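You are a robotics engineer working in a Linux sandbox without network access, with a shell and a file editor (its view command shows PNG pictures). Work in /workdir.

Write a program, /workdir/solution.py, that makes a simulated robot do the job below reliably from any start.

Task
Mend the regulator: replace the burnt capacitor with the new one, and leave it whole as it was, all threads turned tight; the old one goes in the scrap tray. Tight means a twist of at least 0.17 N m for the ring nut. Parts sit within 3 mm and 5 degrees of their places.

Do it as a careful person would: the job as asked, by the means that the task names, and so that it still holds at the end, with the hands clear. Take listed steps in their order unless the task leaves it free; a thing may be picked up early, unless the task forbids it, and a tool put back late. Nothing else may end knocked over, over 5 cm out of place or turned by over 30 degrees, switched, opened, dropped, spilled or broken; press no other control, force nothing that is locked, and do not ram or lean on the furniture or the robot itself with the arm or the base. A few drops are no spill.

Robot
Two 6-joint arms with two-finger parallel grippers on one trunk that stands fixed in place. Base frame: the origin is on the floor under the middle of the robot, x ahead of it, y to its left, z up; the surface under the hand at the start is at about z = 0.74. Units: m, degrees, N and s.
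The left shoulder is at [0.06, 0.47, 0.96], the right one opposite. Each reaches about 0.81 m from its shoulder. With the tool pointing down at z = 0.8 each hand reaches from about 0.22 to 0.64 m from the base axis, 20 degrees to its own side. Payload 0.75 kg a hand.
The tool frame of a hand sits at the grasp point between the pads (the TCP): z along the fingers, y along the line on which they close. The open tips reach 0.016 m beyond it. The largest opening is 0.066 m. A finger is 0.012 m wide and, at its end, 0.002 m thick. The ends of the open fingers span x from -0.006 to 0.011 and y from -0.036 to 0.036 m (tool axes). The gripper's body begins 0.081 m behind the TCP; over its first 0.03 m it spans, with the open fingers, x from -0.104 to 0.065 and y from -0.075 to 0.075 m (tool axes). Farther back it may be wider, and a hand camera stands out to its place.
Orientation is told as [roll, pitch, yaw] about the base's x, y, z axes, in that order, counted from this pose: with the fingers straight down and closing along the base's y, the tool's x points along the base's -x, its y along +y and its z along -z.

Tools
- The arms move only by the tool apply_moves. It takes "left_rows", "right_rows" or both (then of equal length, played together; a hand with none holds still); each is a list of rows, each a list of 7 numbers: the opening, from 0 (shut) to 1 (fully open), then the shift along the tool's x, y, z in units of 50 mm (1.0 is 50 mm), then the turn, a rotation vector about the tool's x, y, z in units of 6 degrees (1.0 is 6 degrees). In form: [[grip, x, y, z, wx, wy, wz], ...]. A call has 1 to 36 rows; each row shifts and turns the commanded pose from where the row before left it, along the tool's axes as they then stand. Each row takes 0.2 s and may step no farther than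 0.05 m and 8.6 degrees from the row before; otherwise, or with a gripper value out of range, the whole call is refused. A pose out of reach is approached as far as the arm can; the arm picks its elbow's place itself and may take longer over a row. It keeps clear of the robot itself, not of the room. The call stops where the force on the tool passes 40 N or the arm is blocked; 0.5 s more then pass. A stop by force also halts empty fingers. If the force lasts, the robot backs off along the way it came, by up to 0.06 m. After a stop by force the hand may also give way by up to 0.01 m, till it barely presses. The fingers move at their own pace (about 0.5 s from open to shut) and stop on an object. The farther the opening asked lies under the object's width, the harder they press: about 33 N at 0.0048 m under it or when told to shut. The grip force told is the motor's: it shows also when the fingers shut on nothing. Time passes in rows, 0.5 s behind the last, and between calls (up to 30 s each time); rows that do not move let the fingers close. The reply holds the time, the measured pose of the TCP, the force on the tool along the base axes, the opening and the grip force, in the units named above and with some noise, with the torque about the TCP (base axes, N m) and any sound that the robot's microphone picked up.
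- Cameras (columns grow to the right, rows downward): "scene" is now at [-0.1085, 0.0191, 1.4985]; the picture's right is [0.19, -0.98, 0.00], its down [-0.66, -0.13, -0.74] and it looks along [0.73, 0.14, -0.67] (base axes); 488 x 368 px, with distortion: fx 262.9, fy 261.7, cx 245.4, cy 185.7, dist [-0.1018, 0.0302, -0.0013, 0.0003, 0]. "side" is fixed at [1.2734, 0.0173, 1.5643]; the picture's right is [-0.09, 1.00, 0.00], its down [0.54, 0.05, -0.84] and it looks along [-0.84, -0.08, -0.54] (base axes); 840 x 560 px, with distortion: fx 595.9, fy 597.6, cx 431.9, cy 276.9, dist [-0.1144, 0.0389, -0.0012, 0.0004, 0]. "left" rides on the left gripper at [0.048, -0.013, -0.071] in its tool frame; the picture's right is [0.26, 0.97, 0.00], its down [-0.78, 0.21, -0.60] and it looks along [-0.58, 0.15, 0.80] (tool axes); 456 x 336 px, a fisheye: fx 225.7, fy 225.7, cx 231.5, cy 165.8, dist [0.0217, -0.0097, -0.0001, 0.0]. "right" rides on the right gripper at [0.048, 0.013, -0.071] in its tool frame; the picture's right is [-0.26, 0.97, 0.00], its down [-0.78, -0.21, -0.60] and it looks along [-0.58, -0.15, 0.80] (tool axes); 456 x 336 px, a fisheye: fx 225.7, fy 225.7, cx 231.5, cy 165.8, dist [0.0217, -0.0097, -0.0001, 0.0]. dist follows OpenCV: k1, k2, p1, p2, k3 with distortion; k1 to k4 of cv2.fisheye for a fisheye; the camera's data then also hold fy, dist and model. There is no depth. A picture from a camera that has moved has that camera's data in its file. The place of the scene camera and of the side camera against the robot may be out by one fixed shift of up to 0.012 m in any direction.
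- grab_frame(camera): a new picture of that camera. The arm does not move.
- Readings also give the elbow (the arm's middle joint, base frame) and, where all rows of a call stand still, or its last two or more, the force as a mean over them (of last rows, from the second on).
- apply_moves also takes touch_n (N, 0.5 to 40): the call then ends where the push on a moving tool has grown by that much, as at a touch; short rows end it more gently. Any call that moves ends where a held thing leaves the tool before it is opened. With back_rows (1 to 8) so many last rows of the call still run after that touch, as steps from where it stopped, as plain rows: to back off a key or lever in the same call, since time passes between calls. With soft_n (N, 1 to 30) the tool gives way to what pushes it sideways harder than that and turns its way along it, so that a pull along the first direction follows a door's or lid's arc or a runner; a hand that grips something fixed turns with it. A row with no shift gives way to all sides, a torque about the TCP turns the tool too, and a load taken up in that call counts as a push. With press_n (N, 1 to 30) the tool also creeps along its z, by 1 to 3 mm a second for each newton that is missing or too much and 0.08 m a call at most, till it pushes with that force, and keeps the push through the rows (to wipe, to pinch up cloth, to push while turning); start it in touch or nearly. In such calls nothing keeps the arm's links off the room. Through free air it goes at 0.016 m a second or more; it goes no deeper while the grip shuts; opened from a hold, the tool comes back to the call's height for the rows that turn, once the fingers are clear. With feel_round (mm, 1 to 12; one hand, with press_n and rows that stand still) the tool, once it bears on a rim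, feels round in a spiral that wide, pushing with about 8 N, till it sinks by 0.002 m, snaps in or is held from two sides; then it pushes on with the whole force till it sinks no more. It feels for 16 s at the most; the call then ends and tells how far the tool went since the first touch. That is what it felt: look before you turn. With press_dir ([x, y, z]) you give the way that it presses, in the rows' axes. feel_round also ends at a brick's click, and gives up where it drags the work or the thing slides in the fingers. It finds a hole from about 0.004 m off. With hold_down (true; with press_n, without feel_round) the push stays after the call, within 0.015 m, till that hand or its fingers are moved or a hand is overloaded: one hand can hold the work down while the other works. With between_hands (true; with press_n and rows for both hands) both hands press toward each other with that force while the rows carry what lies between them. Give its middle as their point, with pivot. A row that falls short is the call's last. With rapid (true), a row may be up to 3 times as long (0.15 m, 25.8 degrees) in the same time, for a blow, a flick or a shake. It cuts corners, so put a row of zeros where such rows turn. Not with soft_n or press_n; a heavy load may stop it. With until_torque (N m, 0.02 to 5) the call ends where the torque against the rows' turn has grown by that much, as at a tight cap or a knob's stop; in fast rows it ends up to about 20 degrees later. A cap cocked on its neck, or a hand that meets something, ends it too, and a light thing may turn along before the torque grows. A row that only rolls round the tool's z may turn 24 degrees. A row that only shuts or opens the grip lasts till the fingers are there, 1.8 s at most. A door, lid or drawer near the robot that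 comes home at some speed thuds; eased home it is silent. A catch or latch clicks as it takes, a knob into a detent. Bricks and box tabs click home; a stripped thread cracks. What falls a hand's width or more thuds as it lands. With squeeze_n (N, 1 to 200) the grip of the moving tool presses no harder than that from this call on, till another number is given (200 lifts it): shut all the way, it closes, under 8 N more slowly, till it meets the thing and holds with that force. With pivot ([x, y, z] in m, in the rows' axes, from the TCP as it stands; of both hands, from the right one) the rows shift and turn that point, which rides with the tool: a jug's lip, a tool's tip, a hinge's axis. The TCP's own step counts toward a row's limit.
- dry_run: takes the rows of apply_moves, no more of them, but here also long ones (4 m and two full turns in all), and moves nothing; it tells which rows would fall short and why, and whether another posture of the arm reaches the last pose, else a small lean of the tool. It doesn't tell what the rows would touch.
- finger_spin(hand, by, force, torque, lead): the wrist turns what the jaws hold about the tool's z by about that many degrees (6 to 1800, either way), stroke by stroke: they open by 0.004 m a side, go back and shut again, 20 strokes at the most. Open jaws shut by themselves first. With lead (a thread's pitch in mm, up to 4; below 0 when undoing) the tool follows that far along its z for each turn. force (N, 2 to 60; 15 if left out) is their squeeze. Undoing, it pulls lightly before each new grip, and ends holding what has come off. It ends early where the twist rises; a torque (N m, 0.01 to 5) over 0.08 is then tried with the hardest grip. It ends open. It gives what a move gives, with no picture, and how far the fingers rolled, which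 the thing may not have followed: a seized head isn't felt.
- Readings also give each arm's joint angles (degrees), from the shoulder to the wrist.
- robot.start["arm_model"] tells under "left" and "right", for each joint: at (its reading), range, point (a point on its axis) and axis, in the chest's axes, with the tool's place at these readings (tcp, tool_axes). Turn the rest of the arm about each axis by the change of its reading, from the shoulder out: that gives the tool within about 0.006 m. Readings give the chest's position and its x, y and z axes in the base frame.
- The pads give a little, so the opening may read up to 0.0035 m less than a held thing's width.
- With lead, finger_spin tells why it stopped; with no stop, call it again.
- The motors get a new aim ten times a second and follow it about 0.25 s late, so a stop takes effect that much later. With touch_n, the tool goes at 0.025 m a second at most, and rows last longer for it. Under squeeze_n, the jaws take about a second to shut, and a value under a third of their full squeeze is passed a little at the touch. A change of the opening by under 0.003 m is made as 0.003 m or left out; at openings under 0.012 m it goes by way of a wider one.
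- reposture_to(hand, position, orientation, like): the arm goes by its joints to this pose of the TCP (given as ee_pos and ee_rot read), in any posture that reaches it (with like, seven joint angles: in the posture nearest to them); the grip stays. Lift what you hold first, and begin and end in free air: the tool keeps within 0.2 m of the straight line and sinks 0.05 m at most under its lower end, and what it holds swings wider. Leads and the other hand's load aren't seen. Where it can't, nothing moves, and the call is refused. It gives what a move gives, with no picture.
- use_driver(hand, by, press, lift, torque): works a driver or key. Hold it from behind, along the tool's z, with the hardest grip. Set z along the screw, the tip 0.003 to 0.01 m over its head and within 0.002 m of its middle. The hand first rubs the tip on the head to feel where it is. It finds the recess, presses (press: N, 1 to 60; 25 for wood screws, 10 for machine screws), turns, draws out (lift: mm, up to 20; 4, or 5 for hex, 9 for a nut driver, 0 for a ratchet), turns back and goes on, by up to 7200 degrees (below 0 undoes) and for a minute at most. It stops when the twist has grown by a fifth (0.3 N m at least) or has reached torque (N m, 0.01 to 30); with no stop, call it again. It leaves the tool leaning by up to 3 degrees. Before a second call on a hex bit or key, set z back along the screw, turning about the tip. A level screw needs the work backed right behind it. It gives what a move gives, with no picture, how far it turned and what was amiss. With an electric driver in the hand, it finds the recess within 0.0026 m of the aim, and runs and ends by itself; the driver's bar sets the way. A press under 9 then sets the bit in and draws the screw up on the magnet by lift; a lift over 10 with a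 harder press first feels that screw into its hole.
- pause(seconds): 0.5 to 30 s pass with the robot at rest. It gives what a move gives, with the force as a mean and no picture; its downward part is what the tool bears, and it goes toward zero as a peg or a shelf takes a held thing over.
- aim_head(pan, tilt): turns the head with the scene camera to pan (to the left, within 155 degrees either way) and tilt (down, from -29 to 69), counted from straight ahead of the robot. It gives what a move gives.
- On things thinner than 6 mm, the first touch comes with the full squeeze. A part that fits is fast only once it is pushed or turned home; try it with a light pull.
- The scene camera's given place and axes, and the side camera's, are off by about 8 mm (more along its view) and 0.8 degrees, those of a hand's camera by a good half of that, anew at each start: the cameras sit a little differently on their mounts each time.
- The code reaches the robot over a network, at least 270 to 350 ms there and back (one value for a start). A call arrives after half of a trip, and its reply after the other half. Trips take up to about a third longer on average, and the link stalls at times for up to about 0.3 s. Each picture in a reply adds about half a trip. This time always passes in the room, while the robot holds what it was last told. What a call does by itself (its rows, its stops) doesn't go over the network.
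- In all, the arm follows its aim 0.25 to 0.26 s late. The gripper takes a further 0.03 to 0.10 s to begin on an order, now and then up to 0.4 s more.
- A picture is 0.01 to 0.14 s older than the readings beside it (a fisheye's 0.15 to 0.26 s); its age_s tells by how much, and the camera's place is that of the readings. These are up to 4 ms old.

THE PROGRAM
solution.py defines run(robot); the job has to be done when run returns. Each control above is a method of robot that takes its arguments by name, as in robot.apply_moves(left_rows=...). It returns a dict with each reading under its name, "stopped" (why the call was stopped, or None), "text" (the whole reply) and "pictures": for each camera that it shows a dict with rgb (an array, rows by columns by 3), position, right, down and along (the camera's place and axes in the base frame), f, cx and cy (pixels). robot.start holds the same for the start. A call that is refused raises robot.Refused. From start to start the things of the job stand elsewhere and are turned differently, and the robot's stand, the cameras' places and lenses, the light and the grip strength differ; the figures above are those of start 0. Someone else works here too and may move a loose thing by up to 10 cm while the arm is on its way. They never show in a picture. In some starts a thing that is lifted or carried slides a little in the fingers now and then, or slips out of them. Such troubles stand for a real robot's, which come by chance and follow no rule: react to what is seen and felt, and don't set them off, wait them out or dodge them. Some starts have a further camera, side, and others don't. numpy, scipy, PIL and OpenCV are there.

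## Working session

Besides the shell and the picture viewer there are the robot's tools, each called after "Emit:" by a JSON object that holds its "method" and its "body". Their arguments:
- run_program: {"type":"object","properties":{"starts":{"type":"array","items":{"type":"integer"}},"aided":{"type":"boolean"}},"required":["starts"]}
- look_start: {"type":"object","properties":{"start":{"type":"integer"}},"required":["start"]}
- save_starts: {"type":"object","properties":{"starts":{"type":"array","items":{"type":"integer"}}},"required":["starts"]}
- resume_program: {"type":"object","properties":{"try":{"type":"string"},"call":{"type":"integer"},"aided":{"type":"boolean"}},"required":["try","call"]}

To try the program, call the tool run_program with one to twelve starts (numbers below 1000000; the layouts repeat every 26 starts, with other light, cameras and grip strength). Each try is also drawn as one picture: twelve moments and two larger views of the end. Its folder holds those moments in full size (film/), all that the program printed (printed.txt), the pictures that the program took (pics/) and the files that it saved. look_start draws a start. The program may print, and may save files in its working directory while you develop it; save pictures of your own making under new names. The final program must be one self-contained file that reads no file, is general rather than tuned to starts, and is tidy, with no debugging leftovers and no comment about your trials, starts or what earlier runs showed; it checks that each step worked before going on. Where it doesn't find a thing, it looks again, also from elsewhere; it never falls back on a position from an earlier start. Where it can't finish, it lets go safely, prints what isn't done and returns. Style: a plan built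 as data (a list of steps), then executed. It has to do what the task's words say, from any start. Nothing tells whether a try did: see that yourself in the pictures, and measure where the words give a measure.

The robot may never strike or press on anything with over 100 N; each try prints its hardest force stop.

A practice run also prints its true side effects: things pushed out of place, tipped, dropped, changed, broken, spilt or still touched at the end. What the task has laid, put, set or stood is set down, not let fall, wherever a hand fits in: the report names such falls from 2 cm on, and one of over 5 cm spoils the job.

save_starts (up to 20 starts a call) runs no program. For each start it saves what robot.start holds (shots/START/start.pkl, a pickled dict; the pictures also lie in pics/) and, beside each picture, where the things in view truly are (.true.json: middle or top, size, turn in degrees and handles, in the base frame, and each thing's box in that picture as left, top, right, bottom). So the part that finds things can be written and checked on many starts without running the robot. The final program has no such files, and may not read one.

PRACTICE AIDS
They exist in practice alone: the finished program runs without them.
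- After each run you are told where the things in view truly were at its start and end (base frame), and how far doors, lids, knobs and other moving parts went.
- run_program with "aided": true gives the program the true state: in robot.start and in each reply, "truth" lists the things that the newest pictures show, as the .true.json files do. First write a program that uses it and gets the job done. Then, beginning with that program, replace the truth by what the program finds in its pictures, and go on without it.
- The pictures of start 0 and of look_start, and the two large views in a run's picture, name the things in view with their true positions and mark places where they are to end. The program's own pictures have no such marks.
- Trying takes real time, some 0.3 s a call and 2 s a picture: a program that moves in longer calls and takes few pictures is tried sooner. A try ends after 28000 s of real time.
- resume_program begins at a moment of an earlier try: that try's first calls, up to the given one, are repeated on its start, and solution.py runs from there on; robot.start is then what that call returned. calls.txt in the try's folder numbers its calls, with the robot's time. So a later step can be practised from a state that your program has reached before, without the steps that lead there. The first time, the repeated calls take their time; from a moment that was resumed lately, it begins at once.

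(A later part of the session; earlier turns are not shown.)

```bash
cd /workdir; sed -n 1,420p dev/j1.py
```

```text
# ---------------------------------------------------------------- the job

TIP = 16 * MM
PITCH, THREAD, TIGHT = 1.5, 9.0, 0.17
STROKE = (-12, 130)  # yaws of the hand against the regulator; farther round, its motor would meet the other hand
LANDING = {'new capacitor': 5, 'cover': 20, 'nut': 9, 'knob': 9}
LIFTS = {'knob': (28, 0.002), 'nut': (24, 0.004), 'cover': (62, 0.006), 'burnt capacitor': (28, 0.002), 'new capacitor': (28, 0.002)}
PUSHES = {'new capacitor': (2, 6, 11, 16, 22), 'cover': (2, 3, 5), 'nut': (2,), 'knob': (2, 6, 11, 16, 22)}
SPOTS = {'regulator': (0.315, -0.02), 'knob': (0.295, -0.145), 'nut': (0.295, -0.2), 'cover': (0.295, -0.3),
         'left': (0.43, 0.16), 'right': (0.43, -0.16)}
PARKED = {'left': standing(0.30, 0.38, 0.98, 45) @ DOWN, 'right': standing(0.30, -0.32, 0.98, -45) @ DOWN}
SIDES = ('right', 'left')
SIDESTEPS = (0.0, 1.3, -1.3)


def grasp(height, yaw=0.0, tilt=0.0, x=0.0, pad=1.0):
    """A pose of the tool in a thing's axes: the point of the finger tips at pad (mm along the tool's x) lies
    at x and height (mm), and the tool leans back by tilt, with its camera on top."""
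    return shift(x * MM, 0, height * MM) @ turn('z', yaw) @ turn('y', tilt) @ DOWN @ shift(-pad * MM, 0, -TIP)


def by_its_sides(height):
    return [(side, grasp(height, yaw, tilt, 3)) for tilt in (10, 25) for side in SIDES[::-1] for yaw in (180, 0)]


# The ways to take each thing, as (hand, grasp), the best first.
GRASPS = {
    'regulator': by_its_sides(18), 'open regulator': by_its_sides(4),
    'knob': [('right', grasp(3.5, yaw, 15, pad=2)) for yaw in (0, 45, 90)],
    'nut': [('right', grasp(2, yaw)) for yaw in range(0, 360, 45)],
    'cover': [('right', grasp(15, yaw)) for yaw in (0, 180)],
    'capacitor': [(side, grasp(22, yaw, tilt, pad=4)) for tilt in (35, 42) for side in SIDES for yaw in (0, 180)],
    'lying capacitor': [(side, inv(LYING) @ grasp(4, yaw, tilt, pad=3)) for tilt in (0, 30) for side in SIDES for yaw in (0, 180)],
    'upturned capacitor': [(side, inv(UPTURNED) @ grasp(13, yaw, 40, pad=4)) for side in SIDES for yaw in (0, 180)],
}
# Where the left hand pins the regulator down while a part is worked on, and from where it watches the cover go on.
HOLDS = {'knob': grasp(42, 180, 48, 2, -1), 'nut': grasp(42, 180, 48, -48, -1), 'capacitor': grasp(14, 180, 48, -45, -1)}
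WATCH = grasp(60, 180, 55, -95, -1)


def kind(thing):
    return thing.name.split()[-1]


class Trouble(Exception):
    """A step didn't work out."""


class Job:
    """The steps of the job. Each starts from what is known, so that it can be run again after some trouble."""

    def __init__(self, robot):
        self.link = Link(robot)
        self.left, self.right = self.link.hands
        self.bench = Bench(self.link)
        self.regulator = self.bench['regulator']
        self.home = self.workplace = self.lost = None
        self.misses, self.snapped = 0, set()

    # ---- moving

    def other(self, hand):
        return self.left if hand is self.right else self.right

    def fits(self, hand, thing):
        return -4.5 * MM < hand.width - thing.size[1] < 2 * MM

    def check(self, hand, stopped=None):
        """Makes sure that a move wasn't stopped and that what was held still is."""
        thing = self.bench.held(hand)
        if thing and stopped:
            self.link.call('pause', seconds=0.5)
        if thing and not self.fits(hand, thing):
            self.bench.drop(thing, thing.pose)
            self.lost = hand, thing
            raise Trouble(f'the {thing.name} slipped out of the fingers')
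        if stopped:
            raise Trouble(f'the {hand.side} hand was stopped: {stopped}')

    def headroom(self, pose, points, margin, but=None):
        """How far some points of a tool at a pose stay above all that is within a margin of them."""
        points = apply(pose, points)
        return (points[:, 2] - self.bench.heights(points, margin, but)).min()

    def travel(self, hand, pose, mm=None, **options):
        """Goes to a pose over the top of whatever stands on the way, and there corrects to within mm."""
        here, held, way = hand.pose, self.bench.held(hand), []
        if np.linalg.norm(pose[:2, 3] - here[:2, 3]) > 0.025 or gap(here, pose)[1] > 20:
            way = [here, hand.halfway(pose), pose]
            points = np.vstack([gripper_points(OPENING), *([apply(inv(here), held.hull)] if held else [])])
            track = [here] + line(way[0], way[1], 0.02) + line(way[1], way[2], 0.02)
            z = max(p[2, 3] - self.headroom(p, points, 0.035) for p in track) + (0.022 if held else 0.015)
            way = [shift(z=max(0, z - p[2, 3])) @ p for p in way]
        self.check(hand, hand.move(*way, pose, **options))
        if mm and gap(hand.pose, pose)[0] > mm * MM:
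            self.check(hand, hand.settle(pose, mm, **options))

    def rise(self, hand, mm, step=0.01):
        self.check(hand, hand.move(up(hand.pose, mm), step=step))

    def park(self, hand):
        """Takes a hand out of the way, after it has set down what it holds."""
        if self.bench.held(hand):
            self.lay_aside(self.bench.held(hand))
        if gap(hand.pose, PARKED[hand.side])[0] > 0.03:
            self.rise(hand, 25)
            self.travel(hand, PARKED[hand.side], grip=1.0)

    # ---- looking

    def sight(self, hand, thing, where, views):
        """Looks at a thing from poses behind and above where() (both in mm), and makes sure that it is still there."""
        was = thing.pose
        if not hand.grip and not self.bench.held(hand):
            self.rise(hand, 22)
        for back, height in views:
            self.travel(hand, up(where() @ shift(z=-back * MM), height), grip=None if self.bench.held(hand) else 1.0)
            if not self.bench.look(hand, thing):
                self.lost = hand, thing
                raise Trouble(f'the {thing.name} is not where it was')
            dist, angle = gap(was, thing.pose)
            if dist > 0.035 or angle > 15:
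                raise Trouble(f'the {thing.name} has been moved')

    def locate(self, hand, thing):
        """Looks for a lost thing: on its own seat, if it was lost there, then all around from several sides."""
        bench, pose, grip = self.bench, thing.pose, None if self.bench.held(hand) else 1.0
        seat = self.regulator.pose @ SEATS.get(thing.name, shift(1.0))
        if np.linalg.norm(seat[:2, 3] - pose[:2, 3]) < 0.02:
            self.travel(hand, up(seat @ grasp(0, 0 if hand is self.right else 180, 15), 75), grip=grip)
            enough = SEEN if thing.host else SURE
            bench.seat(thing)
            if bench.inspect(hand, thing) > enough:
                return
            bench.drop(thing, pose)
        ray = (pose[:3, 3] - hand.arm.shoulder)[:2]
        for back, side, height in ((0.03, 0, 0.13), (0.12, 0.07, 0.17), (0.12, -0.07, 0.17), (-0.06, 0, 0.17)):
            view = standing(*hand.arm.shoulder[:2], TABLE_TOP + height, np.degrees(np.arctan2(ray[1], ray[0])))
            view = view @ shift(min(np.linalg.norm(ray) - back, 0.52), side) @ DOWN
            if gap(view, self.other(hand).pose)[0] < 0.28:
                self.park(self.other(hand))
            self.travel(hand, view, grip=grip)
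            if bench.look(hand, thing, 0.2):
                return
        raise Trouble(f'the {thing.name} was not found')

    # ---- taking and leaving

    def spots(self, thing, wish):
        """Free and level places for a thing that is turned as the regulator is, the nearest to a wish first."""
        ground = np.mgrid[-1:1:5j, -1:1:5j, 0:1].reshape(3, -1).T * thing.size / 2
        for move in sorted(np.mgrid[-3:4, -8:9].reshape(2, -1).T * 0.01, key=np.linalg.norm):
            pose = standing(*(wish + move), self.bench.level(np.r_[wish + move, 0]), -90)
            points = apply(pose, ground)
            if (self.bench.heights(points, 0.018, thing) < pose[2, 3] + MM).all() and (self.bench.level(points) == pose[2, 3]).all():
                yield pose

    def spot(self, thing):
        pose = next(self.spots(thing, SPOTS[thing.name]), None)
        if pose is None:
            raise Trouble(f'there is no room for the {thing.name}')
        return pose

    def leeway(self, thing, tool):
        """By how many mm the fingers of a tool at a pose can open beyond a thing without meeting another, if at all."""
        return next((mm for mm in (18, 12, 8) if self.headroom(tool, gripper_points(thing.size[1] + mm * MM), mm * MM / 5, thing.root) > 0), None)

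    def choose(self, thing, pose, grasps, goals):
        """The least strain with which a free hand can take a thing from a pose to one of some goals, that hand and its grasp."""
        options = [(np.inf, None, None)]
        for side, grip in grasps:
            hand = getattr(self, side)
            if not self.bench.held(hand) and (pose @ grip)[2, 2] < -0.5:
                cramped = {18: 0.0, 12: 0.03, 8: 0.06, None: 0.5}[self.leeway(thing, pose @ grip)]
                strain = max(0.96, hand.strain(pose @ grip), min(hand.strain(goal @ grip) for goal in goals))
                options.append((strain + cramped, hand, grip))
        return min(options, key=lambda option: option[0])

    def reach(self, hand, thing, grip):
        """Brings the open fingers round a thing."""
        where = lambda: thing.pose @ grip
        top = (thing.hull[:, 2].max() - apply(where(), [0, 0, TIP])[2]) / MM
        self.sight(hand, thing.root, where, ((40, top + 15), (0, max(top, 15) + 8)))
        opening = min(1.0, (thing.size[1] + (self.leeway(thing, where()) or 8) * MM) / OPENING)
        if opening == 1.0:
            self.travel(hand, up(where(), top + 6), 1.2)
        self.travel(hand, where(), 1.2, step=0.01, grip=opening)

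    def shut_on(self, hand, thing):
        hand.fingers(0)
        if not self.fits(hand, thing):
            self.lost = (hand, thing) if thing.host else None
            raise Trouble(f'the fingers missed the {thing.name}')

    def grab(self, hand, thing):
        self.shut_on(hand, thing)
        thing.put(thing.pose, hand)
        thing.seat[1, 3] = 0.0

    def take(self, thing, grasps, goals):
        """Picks up a loose thing so that it can be brought to one of some goals."""
        strain, hand, grip = self.choose(thing, thing.pose, grasps, goals)
        if strain > 1.1:
            self.lost = self.right if thing.pose[1, 3] < 0 else self.left, thing
            raise Trouble(f'no hand can take the {thing.name} where it lies')
        if gap(thing.pose, self.other(hand).pose)[0] < 0.26:
            self.park(self.other(hand))
        self.reach(hand, thing, grip)
        if thing is self.regulator and self.home is None:
            self.home = hand, hand.q, inv(hand.arm.forward(hand.q + hand.skew)) @ thing.pose
        self.grab(hand, thing)
        self.rise(hand, 18, step=0.005)

    def easiest(self, thing, goals):
        return min(goals, key=lambda goal: thing.host.strain(goal @ inv(thing.seat)))

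    def release(self, hand, mm=30, ease=True):
        if ease:
            hand.ease()
        hand.fingers(hand.width + 0.014)
        self.rise(hand, mm)

    def set_down(self, thing, goal, mm=2.5):
        """Lowers a held thing till it rests at the pose goal(), and lets go."""
        hand = thing.host
        self.travel(hand, up(goal() @ inv(thing.seat), 25))
        self.bench.look(hand, self.bench['board'], 0)
        pose = goal()
        where = pose @ inv(thing.seat)
        self.travel(hand, up(where, 10), mm)
        self.check(hand, hand.move(up(where, -3), step=0.004))
        if abs(thing.pose[2, 3] - pose[2, 3]) > 0.008:
            raise Trouble(f'the {thing.name} did not come down where it should')
        self.bench.place(thing, slid(pose, thing.pose), 2, 2)
        self.release(hand, ease=thing is not self.regulator)

    def steady(self, hold):
        """The left hand pins the regulator to the table with the tips of its shut fingers."""
        hand, where = self.left, lambda: self.regulator.pose @ hold
        if gap(hand.pose, where())[0] > 0.007:
            self.sight(hand, self.regulator, where, ((0, 45),))
            self.travel(hand, up(where(), 15), grip=0.0)
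            self.travel(hand, up(where(), 5), 1.5, step=0.005)
        self.check(hand, hand.move(where(), push=-10 * UP))

    # ---- the nut

    def nut_pose(self, yaw):
        return self.bench['nut'].pose @ grasp(2, yaw)

    def grip_nut(self, yaw, look):
        """Takes a new grip on the nut, with the hand at a yaw against the regulator.
        The camera sees the regulator well only from the far end of a stroke."""
        hand, was = self.right, self.regulator.pose
        now = wrap(yaw_of(inv(was) @ hand.pose @ DOWN) - 60) + 60
        if not hand.grip:
            hand.ease()
            hand.fingers(0.037)
        seen = not (look and now > 100 > yaw) or self.bench.look(hand, self.regulator, 0.02)
        if abs(now - yaw) > 8:
            self.check(hand, hand.roll(now - yaw))
        if look and yaw > 100:
            seen = self.bench.look(hand, self.regulator, 0.02)
        if not seen or gap(was, self.regulator.pose)[1] > 8:
            raise Trouble('the regulator did not stay in place')
        self.check(hand, hand.settle(self.nut_pose(yaw), 1.5))
        self.shut_on(hand, self.bench['nut'])

    def wind(self, degrees):
        """Notes that the nut was turned up its thread. Gives its height above its seat (mm)."""
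        nut = self.bench['nut']
        height = np.clip((nut.seat - SEATS['nut'])[2, 3] / MM + degrees / 360 * PITCH, 0, THREAD)
        self.bench.seat(nut, height)
        return height

    def unscrew(self):
        hand, (near, far) = self.right, STROKE
        for stroke in range(int((THREAD - self.wind(0)) / PITCH * 360 / (far - near)) + 3):
            self.grip_nut(near, stroke % 4 == 1)
            self.check(hand, hand.roll(near - far))
            self.wind(far - near)
        self.grip_nut(0, False)

    def screw(self):
        """Runs the nut down stroke by stroke, then tightens it."""
        hand, (near, far), idle, margin = self.right, STROKE, [0.05], 0.04
        for stroke in range(24):
            snug = hand.roll(far - near, 20 if self.wind(0) > 1.2 else 8, until_torque=0.08)
            height = self.wind(wrap(yaw_of(inv(self.regulator.pose) @ hand.pose @ DOWN) - 60) + 60 - far)
            if not snug:
                idle.append(hand.torque[2])
            self.grip_nut(far, stroke % 2 == 0 or snug)
            if snug:
                self.steady(HOLDS['nut'])
                twist = self.tighten() - np.clip(np.mean(idle), 0.02, 0.08)
                if twist > TIGHT + margin:
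                    if height > 2.5:
                        self.release(hand)
                        self.detach(self.bench['nut'])
                        raise Trouble('the nut has jammed on its way down')
                    return self.wind(-720)
                margin = min(margin, 0.0 if twist > TIGHT / 2 else 0.04)
                self.wind(-60)
                self.grip_nut(far, True)
        raise Trouble('the nut does not come tight')

    def tighten(self):
        """Turns on in small steps till the torque is well above what is asked, or the fingers slip. Gives that torque."""
        hand, torques = self.right, []
        for _ in range(10):
            self.check(hand, hand.roll(6))
            if not self.fits(hand, self.bench['nut']):
                return 0.0
            torques.append(hand.torque[2])
            if len(torques) > 3 and np.mean(torques[-4:]) > TIGHT + 0.13:
                break
        return np.mean(torques[-4:])

    # ---- getting hold of the parts

    def detach(self, part):
        """Takes a part off the regulator, with the right hand."""
        hand = self.right
        if kind(part) in HOLDS:
            self.steady(HOLDS[kind(part)])
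        else:
            self.park(self.left)
        self.reach(hand, part, GRASPS[kind(part)][0][1])
        if part.name == 'nut':
            self.unscrew()
        self.grab(hand, part)
        low, (mm, step) = hand.pose, LIFTS[part.name]
        stopped = hand.move(up(low, mm), step=step)
        popped, risen = 'pop' in self.link.heard, gap(low, hand.pose)[0] > mm * MM / 2
        self.check(hand)
        left_behind = self.bench.look(hand, self.regulator, 0) or part.name == 'cover'
        if stopped or not risen or not (popped or left_behind):
            hand.move(low, step=0.004)
            self.bench.seat(part, (THREAD - PITCH) * (part.name == 'nut'))
            raise Trouble(f'the {part.name} has not come free')

    def beds(self, part, wish, suits):
        """A few free poses near a wish for a capacitor to lie in, of those that suit."""
        poses = (spot @ turn('z', yaw) @ LYING for spot in itertools.islice(self.spots(part, wish), 0, None, 9) for yaw in range(0, 360, 30))
        poses = list(itertools.islice(filter(suits, poses), 6))
        if not poses:
            raise Trouble(f'there is no room for the {part.name}')
        return poses

    def turn_about(self, part, goals):
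        """Lays a capacitor that has fallen over so that a hand can take it by its top end."""
        if tilt_of(part.pose) > 135:
            self.take(part, GRASPS['upturned capacitor'], [part.pose])
            self.lay_aside(part)
            if self.choose(part, part.pose, GRASPS['capacitor'], goals)[0] < 1:
                return
        beds = self.beds(part, part.pose[:2, 3], lambda pose: self.choose(part, pose, GRASPS['capacitor'], goals)[0] < 1)
        self.take(part, GRASPS['lying capacitor'], beds)
        self.set_down(part, lambda: self.easiest(part, beds))

    def lay_aside(self, thing):
        """Sets a held thing down on a free place; a capacitor, which can't stand, on its side."""
        hand = thing.host
        if kind(thing) != 'capacitor':
            return self.set_down(thing, lambda: self.spot(thing))
        if (LYING @ inv(thing.seat))[2, 2] > 0:
            thing.seat = thing.seat @ turn('z', 180)
        beds = self.beds(thing, np.array(SPOTS[hand.side]), lambda pose: hand.strain(pose @ inv(thing.seat)) < 1)
        thing.rest = LYING
        self.set_down(thing, lambda: self.easiest(thing, beds))

    def seats(self, part):
        """The poses in which a part sits rightly on the regulator."""
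        yaws = {'capacitor': (0, 180), 'nut': range(0, 360, 45)}.get(kind(part), (0,))
        return [self.regulator.pose @ SEATS[part.name] @ turn('z', yaw) for yaw in yaws]

    def in_tray(self, part):
        """Poses in which a part rests on the tray's floor."""
        middle = self.bench['tray'].pose[:3, 3] + 4 * MM * UP
        return [standing(*middle - 0.015 * unit((middle - hand.arm.shoulder) * [1, 1, 0]), yaw) @ part.rest
                for hand in self.link.hands for yaw in range(-180, 180, 10)]

    # ---- the steps

    def survey(self):
        """Finds the things with the head's camera."""
        bench, names = self.bench, ('board', 'regulator', 'tray', 'new capacitor')
        for hand in (self.right, self.left):
            self.park(hand)
        for pan, tilt in ((12, 50), (0, 44), (25, 56)):
            self.link.call('aim_head', pan=pan, tilt=tilt)
            pic, board = bench.picture(None), bench['board']
            for thing in (bench[name] for name in names):
                if thing.seat is None and (thing is board or board.seat is not None):
                    middle, level = (np.array([0.55, 0.1]), TABLE_TOP) if thing is board else (board.pose[:2, 3], BOARD_TOP)
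                    score, pose, rest = bench.search(pic, pic.told, thing, middle, 0.33, None, [level])
                    if score > SURE:
                        bench.place(thing, pose, 6, 3)
                        thing.rest = rest
            missing = [name for name in names if bench[name].seat is None]
            if not missing:
                return bench.doubt(bench.loose(), on_surface(13, 0.01))
        raise Trouble('not found: ' + ', '.join(missing))

    def carry(self, goal, mm):
        thing = self.regulator
        if thing.host is None:
            whole = self.bench['knob'].host is thing
            self.take(thing, GRASPS['regulator' if whole else 'open regulator'], [goal()])
        self.set_down(thing, goal, mm)

    def bring(self):
        """Stands the regulator on the table, where both hands can work on it."""
        thing = self.regulator
        if self.workplace is None or thing.host or (np.array(gap(thing.pose, self.workplace)) > (0.03, 12)).any():
            self.carry(lambda: self.spot(thing), 2.5)
            self.workplace = thing.pose
```

```bash
cd /workdir; sed -n 420,600p dev/j1.py; cat dev/harness.py; cat dev/x4.py; cat dev/inject.txt
```

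```text
    def remove(self, name):
        """Takes a part off and lays it aside, or in the tray if it is the burnt one."""
        part, burnt = self.bench[name], name == 'burnt capacitor'
        goals = lambda: self.in_tray(part) if burnt else [self.spot(part)]
        if part.host is self.regulator:
            self.bring()
            self.detach(part)
        elif part.host is None:
            self.take(part, GRASPS['lying capacitor'] + GRASPS['upturned capacitor'] if burnt else GRASPS[name], goals())
        if burnt:
            self.sight(part.host, self.bench['tray'], lambda: self.easiest(part, goals()) @ inv(part.seat), ((0, 60),))
        self.set_down(part, lambda: self.easiest(part, goals()))
        if burnt:
            part.seat = None

    def refit(self, name):
        """Puts a part in its place on the regulator. If it doesn't go home, it is tried a little to either side, then taken anew."""
        part, bench = self.bench[name], self.bench
        self.bring()
        if self.misses == len(SIDESTEPS):
            self.misses = 0
            if part.host in self.link.hands:
                self.lay_aside(part)
        if part.host is self.regulator:
            if name == 'nut' or part in self.snapped:
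                return self.straighten(part) if name == 'knob' else None
            self.detach(part)
        elif part.host is None:
            if kind(part) == 'capacitor' and self.choose(part, part.pose, GRASPS['capacitor'], self.seats(part))[0] > 1:
                self.turn_about(part, self.seats(part))
            self.take(part, GRASPS[kind(part)], self.seats(part))
        hand = part.host
        yaw = yaw_of(inv(self.regulator.pose) @ self.easiest(part, self.seats(part)))
        where = lambda: self.regulator.pose @ SEATS[name] @ shift(SIDESTEPS[self.misses] * MM) @ turn('z', yaw) @ inv(part.seat)
        landing = LANDING[name]
        if name == 'cover':
            self.sight(self.left, self.regulator, lambda: self.regulator.pose @ WATCH, ((0, 0),))
            self.travel(hand, up(where(), 45))
            bench.check_grip(bench.picture(hand), hand)
            for height in (45, 30):
                self.travel(hand, up(where(), height), 2.0)
                bench.look(self.left, self.regulator, 0)
        elif name == 'nut':
            self.steady(HOLDS['nut'])
            yaw = STROKE[1] - yaw_of(inv(part.seat) @ DOWN)
            self.sight(hand, self.regulator, where, ((0, landing + 45), (0, landing + 18)))
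        else:
            self.park(self.other(hand))
            self.sight(hand, self.regulator, where, ((0, landing + 45), (0, landing + 15)))
        if name == 'nut':
            self.travel(hand, up(where(), 25), 1.2)
        self.travel(hand, up(where(), landing + 5), 0.8, step=0.003)
        if not self.press(hand, part, where):
            self.misses += 1
            raise Trouble(f'the {name} does not go home')
        self.misses = 0
        bench.seat(part, THREAD * (name == 'nut'))
        if name != 'nut':
            self.release(hand, 45)
        if name in ('cover', 'knob'):
            self.approve(hand, part)

    def fasten(self):
        """Screws the nut down tight."""
        hand, nut = self.right, self.bench['nut']
        if nut.host is not self.regulator:
            self.refit('nut')
        elif hand.grip or not self.fits(hand, nut):
            self.bring()
            self.steady(HOLDS['nut'])
            self.reach(hand, nut, grasp(2, STROKE[1]))
            self.shut_on(hand, nut)
        self.screw()
        self.release(hand, 45)

    def press(self, hand, part, where):
        """Pushes a held part down onto its seat with rising force, till it snaps home or lies on it. Tells if it does."""
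        depth, heights = THREAD * MM * (part.name == 'nut'), []
        for force in PUSHES[part.name]:
            goal = where()
            goal[2, 3] = hand.pose[2, 3] + np.clip(goal[2, 3] + depth - hand.pose[2, 3], -0.009, 0)
            self.check(hand, hand.move(goal, step=0.002, push=-force * UP))
            if 'snap' in self.link.heard:
                self.snapped.add(part)
                return True
            heights.append(hand.pose[2, 3] - where()[2, 3])
            if force > 10 and (heights[-1] > 0.0038 or kind(part) == 'capacitor' and heights[0] - heights[-1] < 0.0012):
                return False
        if part.name == 'cover':
            self.bench.look(self.left, self.regulator, 0)
        return hand.pose[2, 3] - where()[2, 3] - depth < {'cover': 0.006, 'nut': 0.008}.get(part.name, -1)

    def straighten(self, knob):
        """Turns a knob that sits awry till it points as it did."""
        hand = self.right
        self.steady(HOLDS['knob'])
        self.reach(hand, knob, GRASPS['knob'][0][1])
        self.shut_on(hand, knob)
        centre = inv(hand.pose) @ knob.pose
        self.check(hand, hand.move(knob.pose @ turn('z', -yaw_of(knob.seat)) @ inv(centre)))
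        self.bench.seat(knob)
        self.release(hand, 45)
        self.approve(hand, knob)

    def approve(self, hand, part):
        """Makes sure by a picture that a part sits in its place."""
        seen = self.bench.inspect(hand, part) > SURE
        miss = between(SEATS[part.name], part.seat)
        if seen and (abs(miss[5]) > np.radians(3.5) if part.name == 'knob' else miss[2] > 0.004):
            raise Trouble(f'the {part.name} sits awry')
        self.bench.seat(part)
        if not seen:
            raise Trouble(f'the {part.name} is not seen in its place')

    def replace(self):
        """Puts the regulator back where it was. That place is kept as the joint angles with which it was first taken."""
        if self.regulator.host is None:
            self.park(self.right)
        hand, q, seat = self.home
        self.carry(lambda: slid(standing(0, 0, BOARD_TOP, -90), hand.arm.forward(q + hand.skew) @ seat), 1.0)

    def withdraw(self):
        for hand in self.link.hands:
            self.park(hand)

    # ---- trouble

    def recover(self):
        """Lifts the hands clear of the work, and finds again what was lost."""
        for hand in (self.right, self.left):
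            if not hand.grip and hand.width > 0.005 and not self.bench.held(hand):
                self.release(hand)
            elif self.headroom(hand.pose, gripper_points(hand.width), 0.01) < 0.01:
                self.rise(hand, 30)
        if self.lost:
            self.locate(*self.lost)
            self.lost = None

    def attempt(self, step, *arguments, tries=10):
        """Runs a step till it has worked. Tells if it has."""
        for again in range(tries):
            try:
                if again:
                    self.recover()
                getattr(self, step)(*arguments)
                return True
            except (Trouble, self.link.robot.Refused) as trouble:
                print(f'{" ".join((step, *arguments))}: {trouble}')
        return False


PLAN = [
    ('survey',), ('bring',),
    ('remove', 'knob'), ('remove', 'nut'), ('remove', 'cover'), ('remove', 'burnt capacitor'),
    ('refit', 'new capacitor'), ('refit', 'cover'), ('refit', 'nut'), ('fasten',), ('refit', 'knob'),
    ('replace',), ('withdraw',),
]


def run(robot):
    job = Job(robot)
    for done, step in enumerate(PLAN):
        if not job.attempt(*step):
            job.lost = None
            job.attempt('withdraw', tries=3)
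            print('Not done: ' + ', '.join(' '.join(step) for step in PLAN[done:]))
            return
    print('The regulator is mended.')


# ================================================================ DEV HARNESS
import builtins, pickle, time, os, traceback
np.set_printoptions(suppress=True, linewidth=220, precision=1)
def note(*a):
    with open('dbg.txt', 'a') as f: builtins.print(*a, file=f)
def rpy(T): return Rotation.from_matrix((T @ DOWN)[:3, :3]).as_euler('xyz', degrees=True)
def fmt(T): return f'{T[:3,3]*1000}{rpy(T)}'
def fmo(T): return f"{T[:3,3]*1000}{Rotation.from_matrix(T[:3,:3]).as_euler('xyz', degrees=True)}"
def mmdeg(d): return np.r_[d[:3]*1000, np.degrees(d[3:])]
DEV = {'n': 0, 'truth': None, 'pics': 0}
_call = Link.call
def call(self, name, **a):
    r = _call(self, name, **a); DEV['n'] += 1
    if r.get('truth'): DEV['truth'] = r['truth']
    DEV['text'] = r['text']
    s = f"#{DEV['n']} {name[:6]} t={r.get('time_s')}"
    for h in self.hands:
        if (h.side + '_rows' in a or a.get('hand') == h.side) and name != 'dry_run':
            s += f" {h.side[0].upper()}{len(a.get(h.side + '_rows', []))} {fmt(h.pose)} F{h.force} T{np.round(h.torque*100).astype(int)} w{h.width*1000:.1f} g{h.squeeze:.0f}"
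    s += ' ' + ' '.join(f'{k}={np.round(v,2) if not isinstance(v,str) else v}' for k, v in a.items() if 'rows' not in k)
    extra = [l for l in r['text'].split('\n') if l.strip() and not l.startswith(('left_', 'right_', 'time_s', 'chest', 'head', 'left joints', 'right joints'))]
    note(s, ('STOP ' + str(r['stopped'])[:100]) if r.get('stopped') else '', extra if extra and name != 'grab_frame' else '')
    return r
Link.call = call
def truth(name): return [t for t in DEV['truth'] if t['name'] == name and 'centre' in t][0]
def checkpoint(job, tag):
    robot, job.link.robot = job.link.robot, None
    def plain(o):
        return o
    with open(f"ck_{DEV['n']:03d}_{tag}.pkl", 'wb') as f:
        P = pickle.Pickler(f); P.persistent_id = lambda o: o.__name__ if isinstance(o, type) and globals().get(o.__name__) is o and o.__module__ == __name__ else None
        P.dump((job, DEV))
    job.link.robot = robot
    note(f"== checkpoint {DEV['n']} {tag}")
def restore(robot, path):
    with open(path, 'rb') as f:
        U = pickle.Unpickler(f); U.persistent_load = lambda n: globals()[n]
        job, dev = U.load()
    DEV.update(dev); job.link.robot = robot
    for n,t in job.bench.things.items(): t.shapes=SHAPES[n]
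    return job
def draw(pic, camera, scene, only=None, sc=2, gamma=0.8):
    im = cv2.resize(((pic.rgb[:, :, ::-1] / 255.) ** gamma * 255).astype(np.uint8), None, fx=sc, fy=sc, interpolation=cv2.INTER_CUBIC)
    cs, _ = cv2.findContours(cv2.resize(pic.blocked.astype(np.uint8), None, fx=sc, fy=sc, interpolation=cv2.INTER_NEAREST), cv2.RETR_LIST, cv2.CHAIN_APPROX_SIMPLE); cv2.drawContours(im, cs, -1, (255, 100, 0), 1)
    for shapes, pose in (only or scene):
        P, D, ch = outline(pic, camera, shapes, pose, scene)
        if not len(P): continue
        for u, c in zip((pic.project(apply(inv(camera) @ pose, P)) + 0.5) * sc - 0.5, ch): cv2.circle(im, tuple(np.round(u * 16).astype(int)), 12, (0, 255, 0) if c.any() else (255, 0, 255), -1, cv2.LINE_AA, 4)
    return im
def grid(ims, cols=2, out='/workdir/v/a.png'):
    ims = list(ims); h = max(i.shape[0] for i in ims); w = max(i.shape[1] for i in ims)
    ims = [cv2.copyMakeBorder(i, 0, h - i.shape[0], 0, w - i.shape[1], 0) for i in ims]
    while len(ims) % cols: ims.append(np.zeros_like(ims[0]))
    cv2.imwrite(out, np.vstack([np.hstack(ims[i:i + cols]) for i in range(0, len(ims), cols)]))

NAMES={'brown job board':'board','scrap tray':'tray','regulator base':'regulator','regulator cover':'cover','ring nut':'nut','speed knob':'knob','burnt capacitor':'burnt capacitor','new capacitor':'new capacitor'}
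def tposes(truth):
    return {NAMES[t['name']]:(standing(*t['centre'][:2],t['foot_top_z'][0],t['yaw']),t.get('tilt',0)) for t in truth or [] if t['name'] in NAMES and 'foot_top_z' in t and 'centre' in t}
def truthline():
    tp=tposes(DEV['truth'])
    out=[]
    for n,(p,t) in tp.items():
        if n in('board','tray'): continue
        if 'regulator' in tp and n in SEATS and gap(p,tp['regulator'][0]@SEATS[n])[0]<.06:
            d=inv(tp['regulator'][0]@SEATS[n])@p; out.append(f"{n[:5]} seat{np.round(d[:3,3]*1e3).astype(int)} y{yaw_of(d):.0f} t{t}")
        else: out.append(f"{n[:5]} {np.round(p[:3,3]*1e3).astype(int)} y{yaw_of(p):.0f} t{t}")
    return ' | '.join(out)
if 'Bench' in globals():
    _look,_align,_grip,_picture,_search,_inspect=Bench.look,Bench.align,Bench.check_grip,Bench.picture,Bench.search,Bench.inspect
    def picture(self,hand):
        pic=_picture(self,hand)
        if DEV['truth']: note('     T:',truthline())
        return pic
    def align(self,*a):
        r=_align(self,*a); DEV['scores']={t.name[:5]:round(s,2) for t,s in r[0].items()}; return r
    def search(self,pic,camera,thing,*a):
        t0=time.process_time(); r=_search(self,pic,camera,thing,*a); note('     search',thing.name,None if r[1] is None else fmo(r[1]@inv(r[2])),round(r[0],2),'lying' if r[1] is not None and r[2][2,2]<.5 else '',f'{time.process_time()-t0:.1f}s'); return r
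    def check_grip(self,pic,hand):
        t=self.held(hand); b=t.seat; r=_grip(self,pic,hand); note('     grip',t.name,round(r,2),'moved',mmdeg(between(b,t.seat)),'seat',t.seat[:3,3]*1e3); return r
    def inspect(self,hand,part):
        r=_inspect(self,hand,part); note('     inspect',part.name,round(r,2),mmdeg(between(SEATS[part.name],part.seat))); return r
    def look(self,hand,target,*a):
        before={n:(t.host.name if isinstance(t.host,Thing) else t.host.side if t.host else None,t.seat,t.rest) for n,t in self.things.items()}
        hs=[(h.q,h.offset,h.looked,h.width,h.mount,h.skew) for h in self.link.hands]; was=inv(target.pose)@hand.pose; cov=self.cov.copy()
        r=_look(self,hand,target,*a); pic=self.latest
        tp=tposes(DEV['truth'])
        note('     look',hand.side,target.name,r,DEV['scores'],'eps',mmdeg(between(hand.arm.forward(hand.q+hand.skew),hand.pose)),'rel',mmdeg(between(was,inv(target.pose)@hand.pose)),'err',mmdeg(between(tp[target.name][0],target.pose))[[0,1,5]] if target.name in tp else '')
        cv2.imwrite(f"l_{DEV['n']:03d}.jpg",draw(pic,hand.pose@hand.mount,self.scene(hand)))
        pickle.dump((pic.data,hand.side,target.name,a,before,hs,DEV['truth'],cov),open(f"k_{DEV['n']:03d}.pkl",'wb'))
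        return r
    Bench.look,Bench.align,Bench.check_grip,Bench.picture,Bench.search,Bench.inspect=look,align,check_grip,picture,search,inspect
    _attempt,_recover=Job.attempt,Job.recover
    def attempt(self,step,*a,**k):
        note('=====',step,a)
        try: r=_attempt(self,step,*a,**k)
        except Exception: note(traceback.format_exc()); raise
        self.bench.latest=None; checkpoint(self,step+''.join(x[:4] for x in a)); return r
    def recover(self):
        self.bench.latest=None; checkpoint(self,'trouble'); _recover(self)
    Job.attempt,Job.recover=attempt,recover
    def print(*a): note('!!!!',*a); builtins.print(f"#{DEV['n']}",*a)
def peek(job,camera):
    job.link.call('grab_frame',camera=camera); note('     T:',truthline())
def play(job,plan):
    for step in plan:
        if not job.attempt(*step): return print('NOT DONE',step)
# injected troubles, for testing the recovery
_run=run
def run(robot):
    todo=eval(open('/workdir/dev/inject.txt').read())
    for i,plan in enumerate(todo):
        try: os.mkdir(f'/workdir/dev/lock/{i}'); break
        except FileExistsError: continue
    builtins.print('INJECT',plan); note('INJECT',plan)
    plan=list(plan); state={'step':None}
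    att=Job.attempt
    def attempt(self,step,*a,**k):
        state['step']=' '.join((step,*a)); state['job']=self
        return att(self,step,*a,**k)
    Job.attempt=attempt
    send=Hand.send
    def snd(self,rows,**o):
        job=state.get('job')
        if job and job.bench.held(self) and len(rows)>=10 and np.abs(np.array(rows)[:,1:3]).sum()>1.2:
            for p in plan:
                if p[0]==state['step'] and p[1]=='drop':
                    plan.remove(p); k=max(1,int((len(rows)-2)*p[2]))
                    send(self,rows[:k]); send(self,[row(min(1,self.width/OPENING+.25))]); send(self,[row(0)])
                    note('INJECTED drop'); return 'the held thing left the tool'
        return send(self,rows,**o)
    Hand.send=snd
    press=Job.press
    def prs(self,hand,part,where):
        for p in plan:
            if p[0]==state['step'] and p[1]=='turn':
                plan.remove(p); w=where; where=lambda: self.regulator.pose@SEATS[part.name]@turn('z',p[2])@inv(part.seat)
                hand.settle(up(where(),14),0.8); note('INJECTED turn')
        return press(self,hand,part,where)
    Job.press=prs
    _run(robot)
[[('remove knob','drop',.5),('refit knob','turn',7)],
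 [('remove nut','drop',.5),('refit cover','drop',.5)],
 [('remove cover','drop',.4),('refit knob','drop',.6)],
 [('remove burnt capacitor','drop',.5),('refit nut','drop',.7)],
 [('refit new capacitor','drop',.5),('replace','drop',.5)],
 [('remove knob','drop',.15),('refit knob','turn',-7)],
]
```

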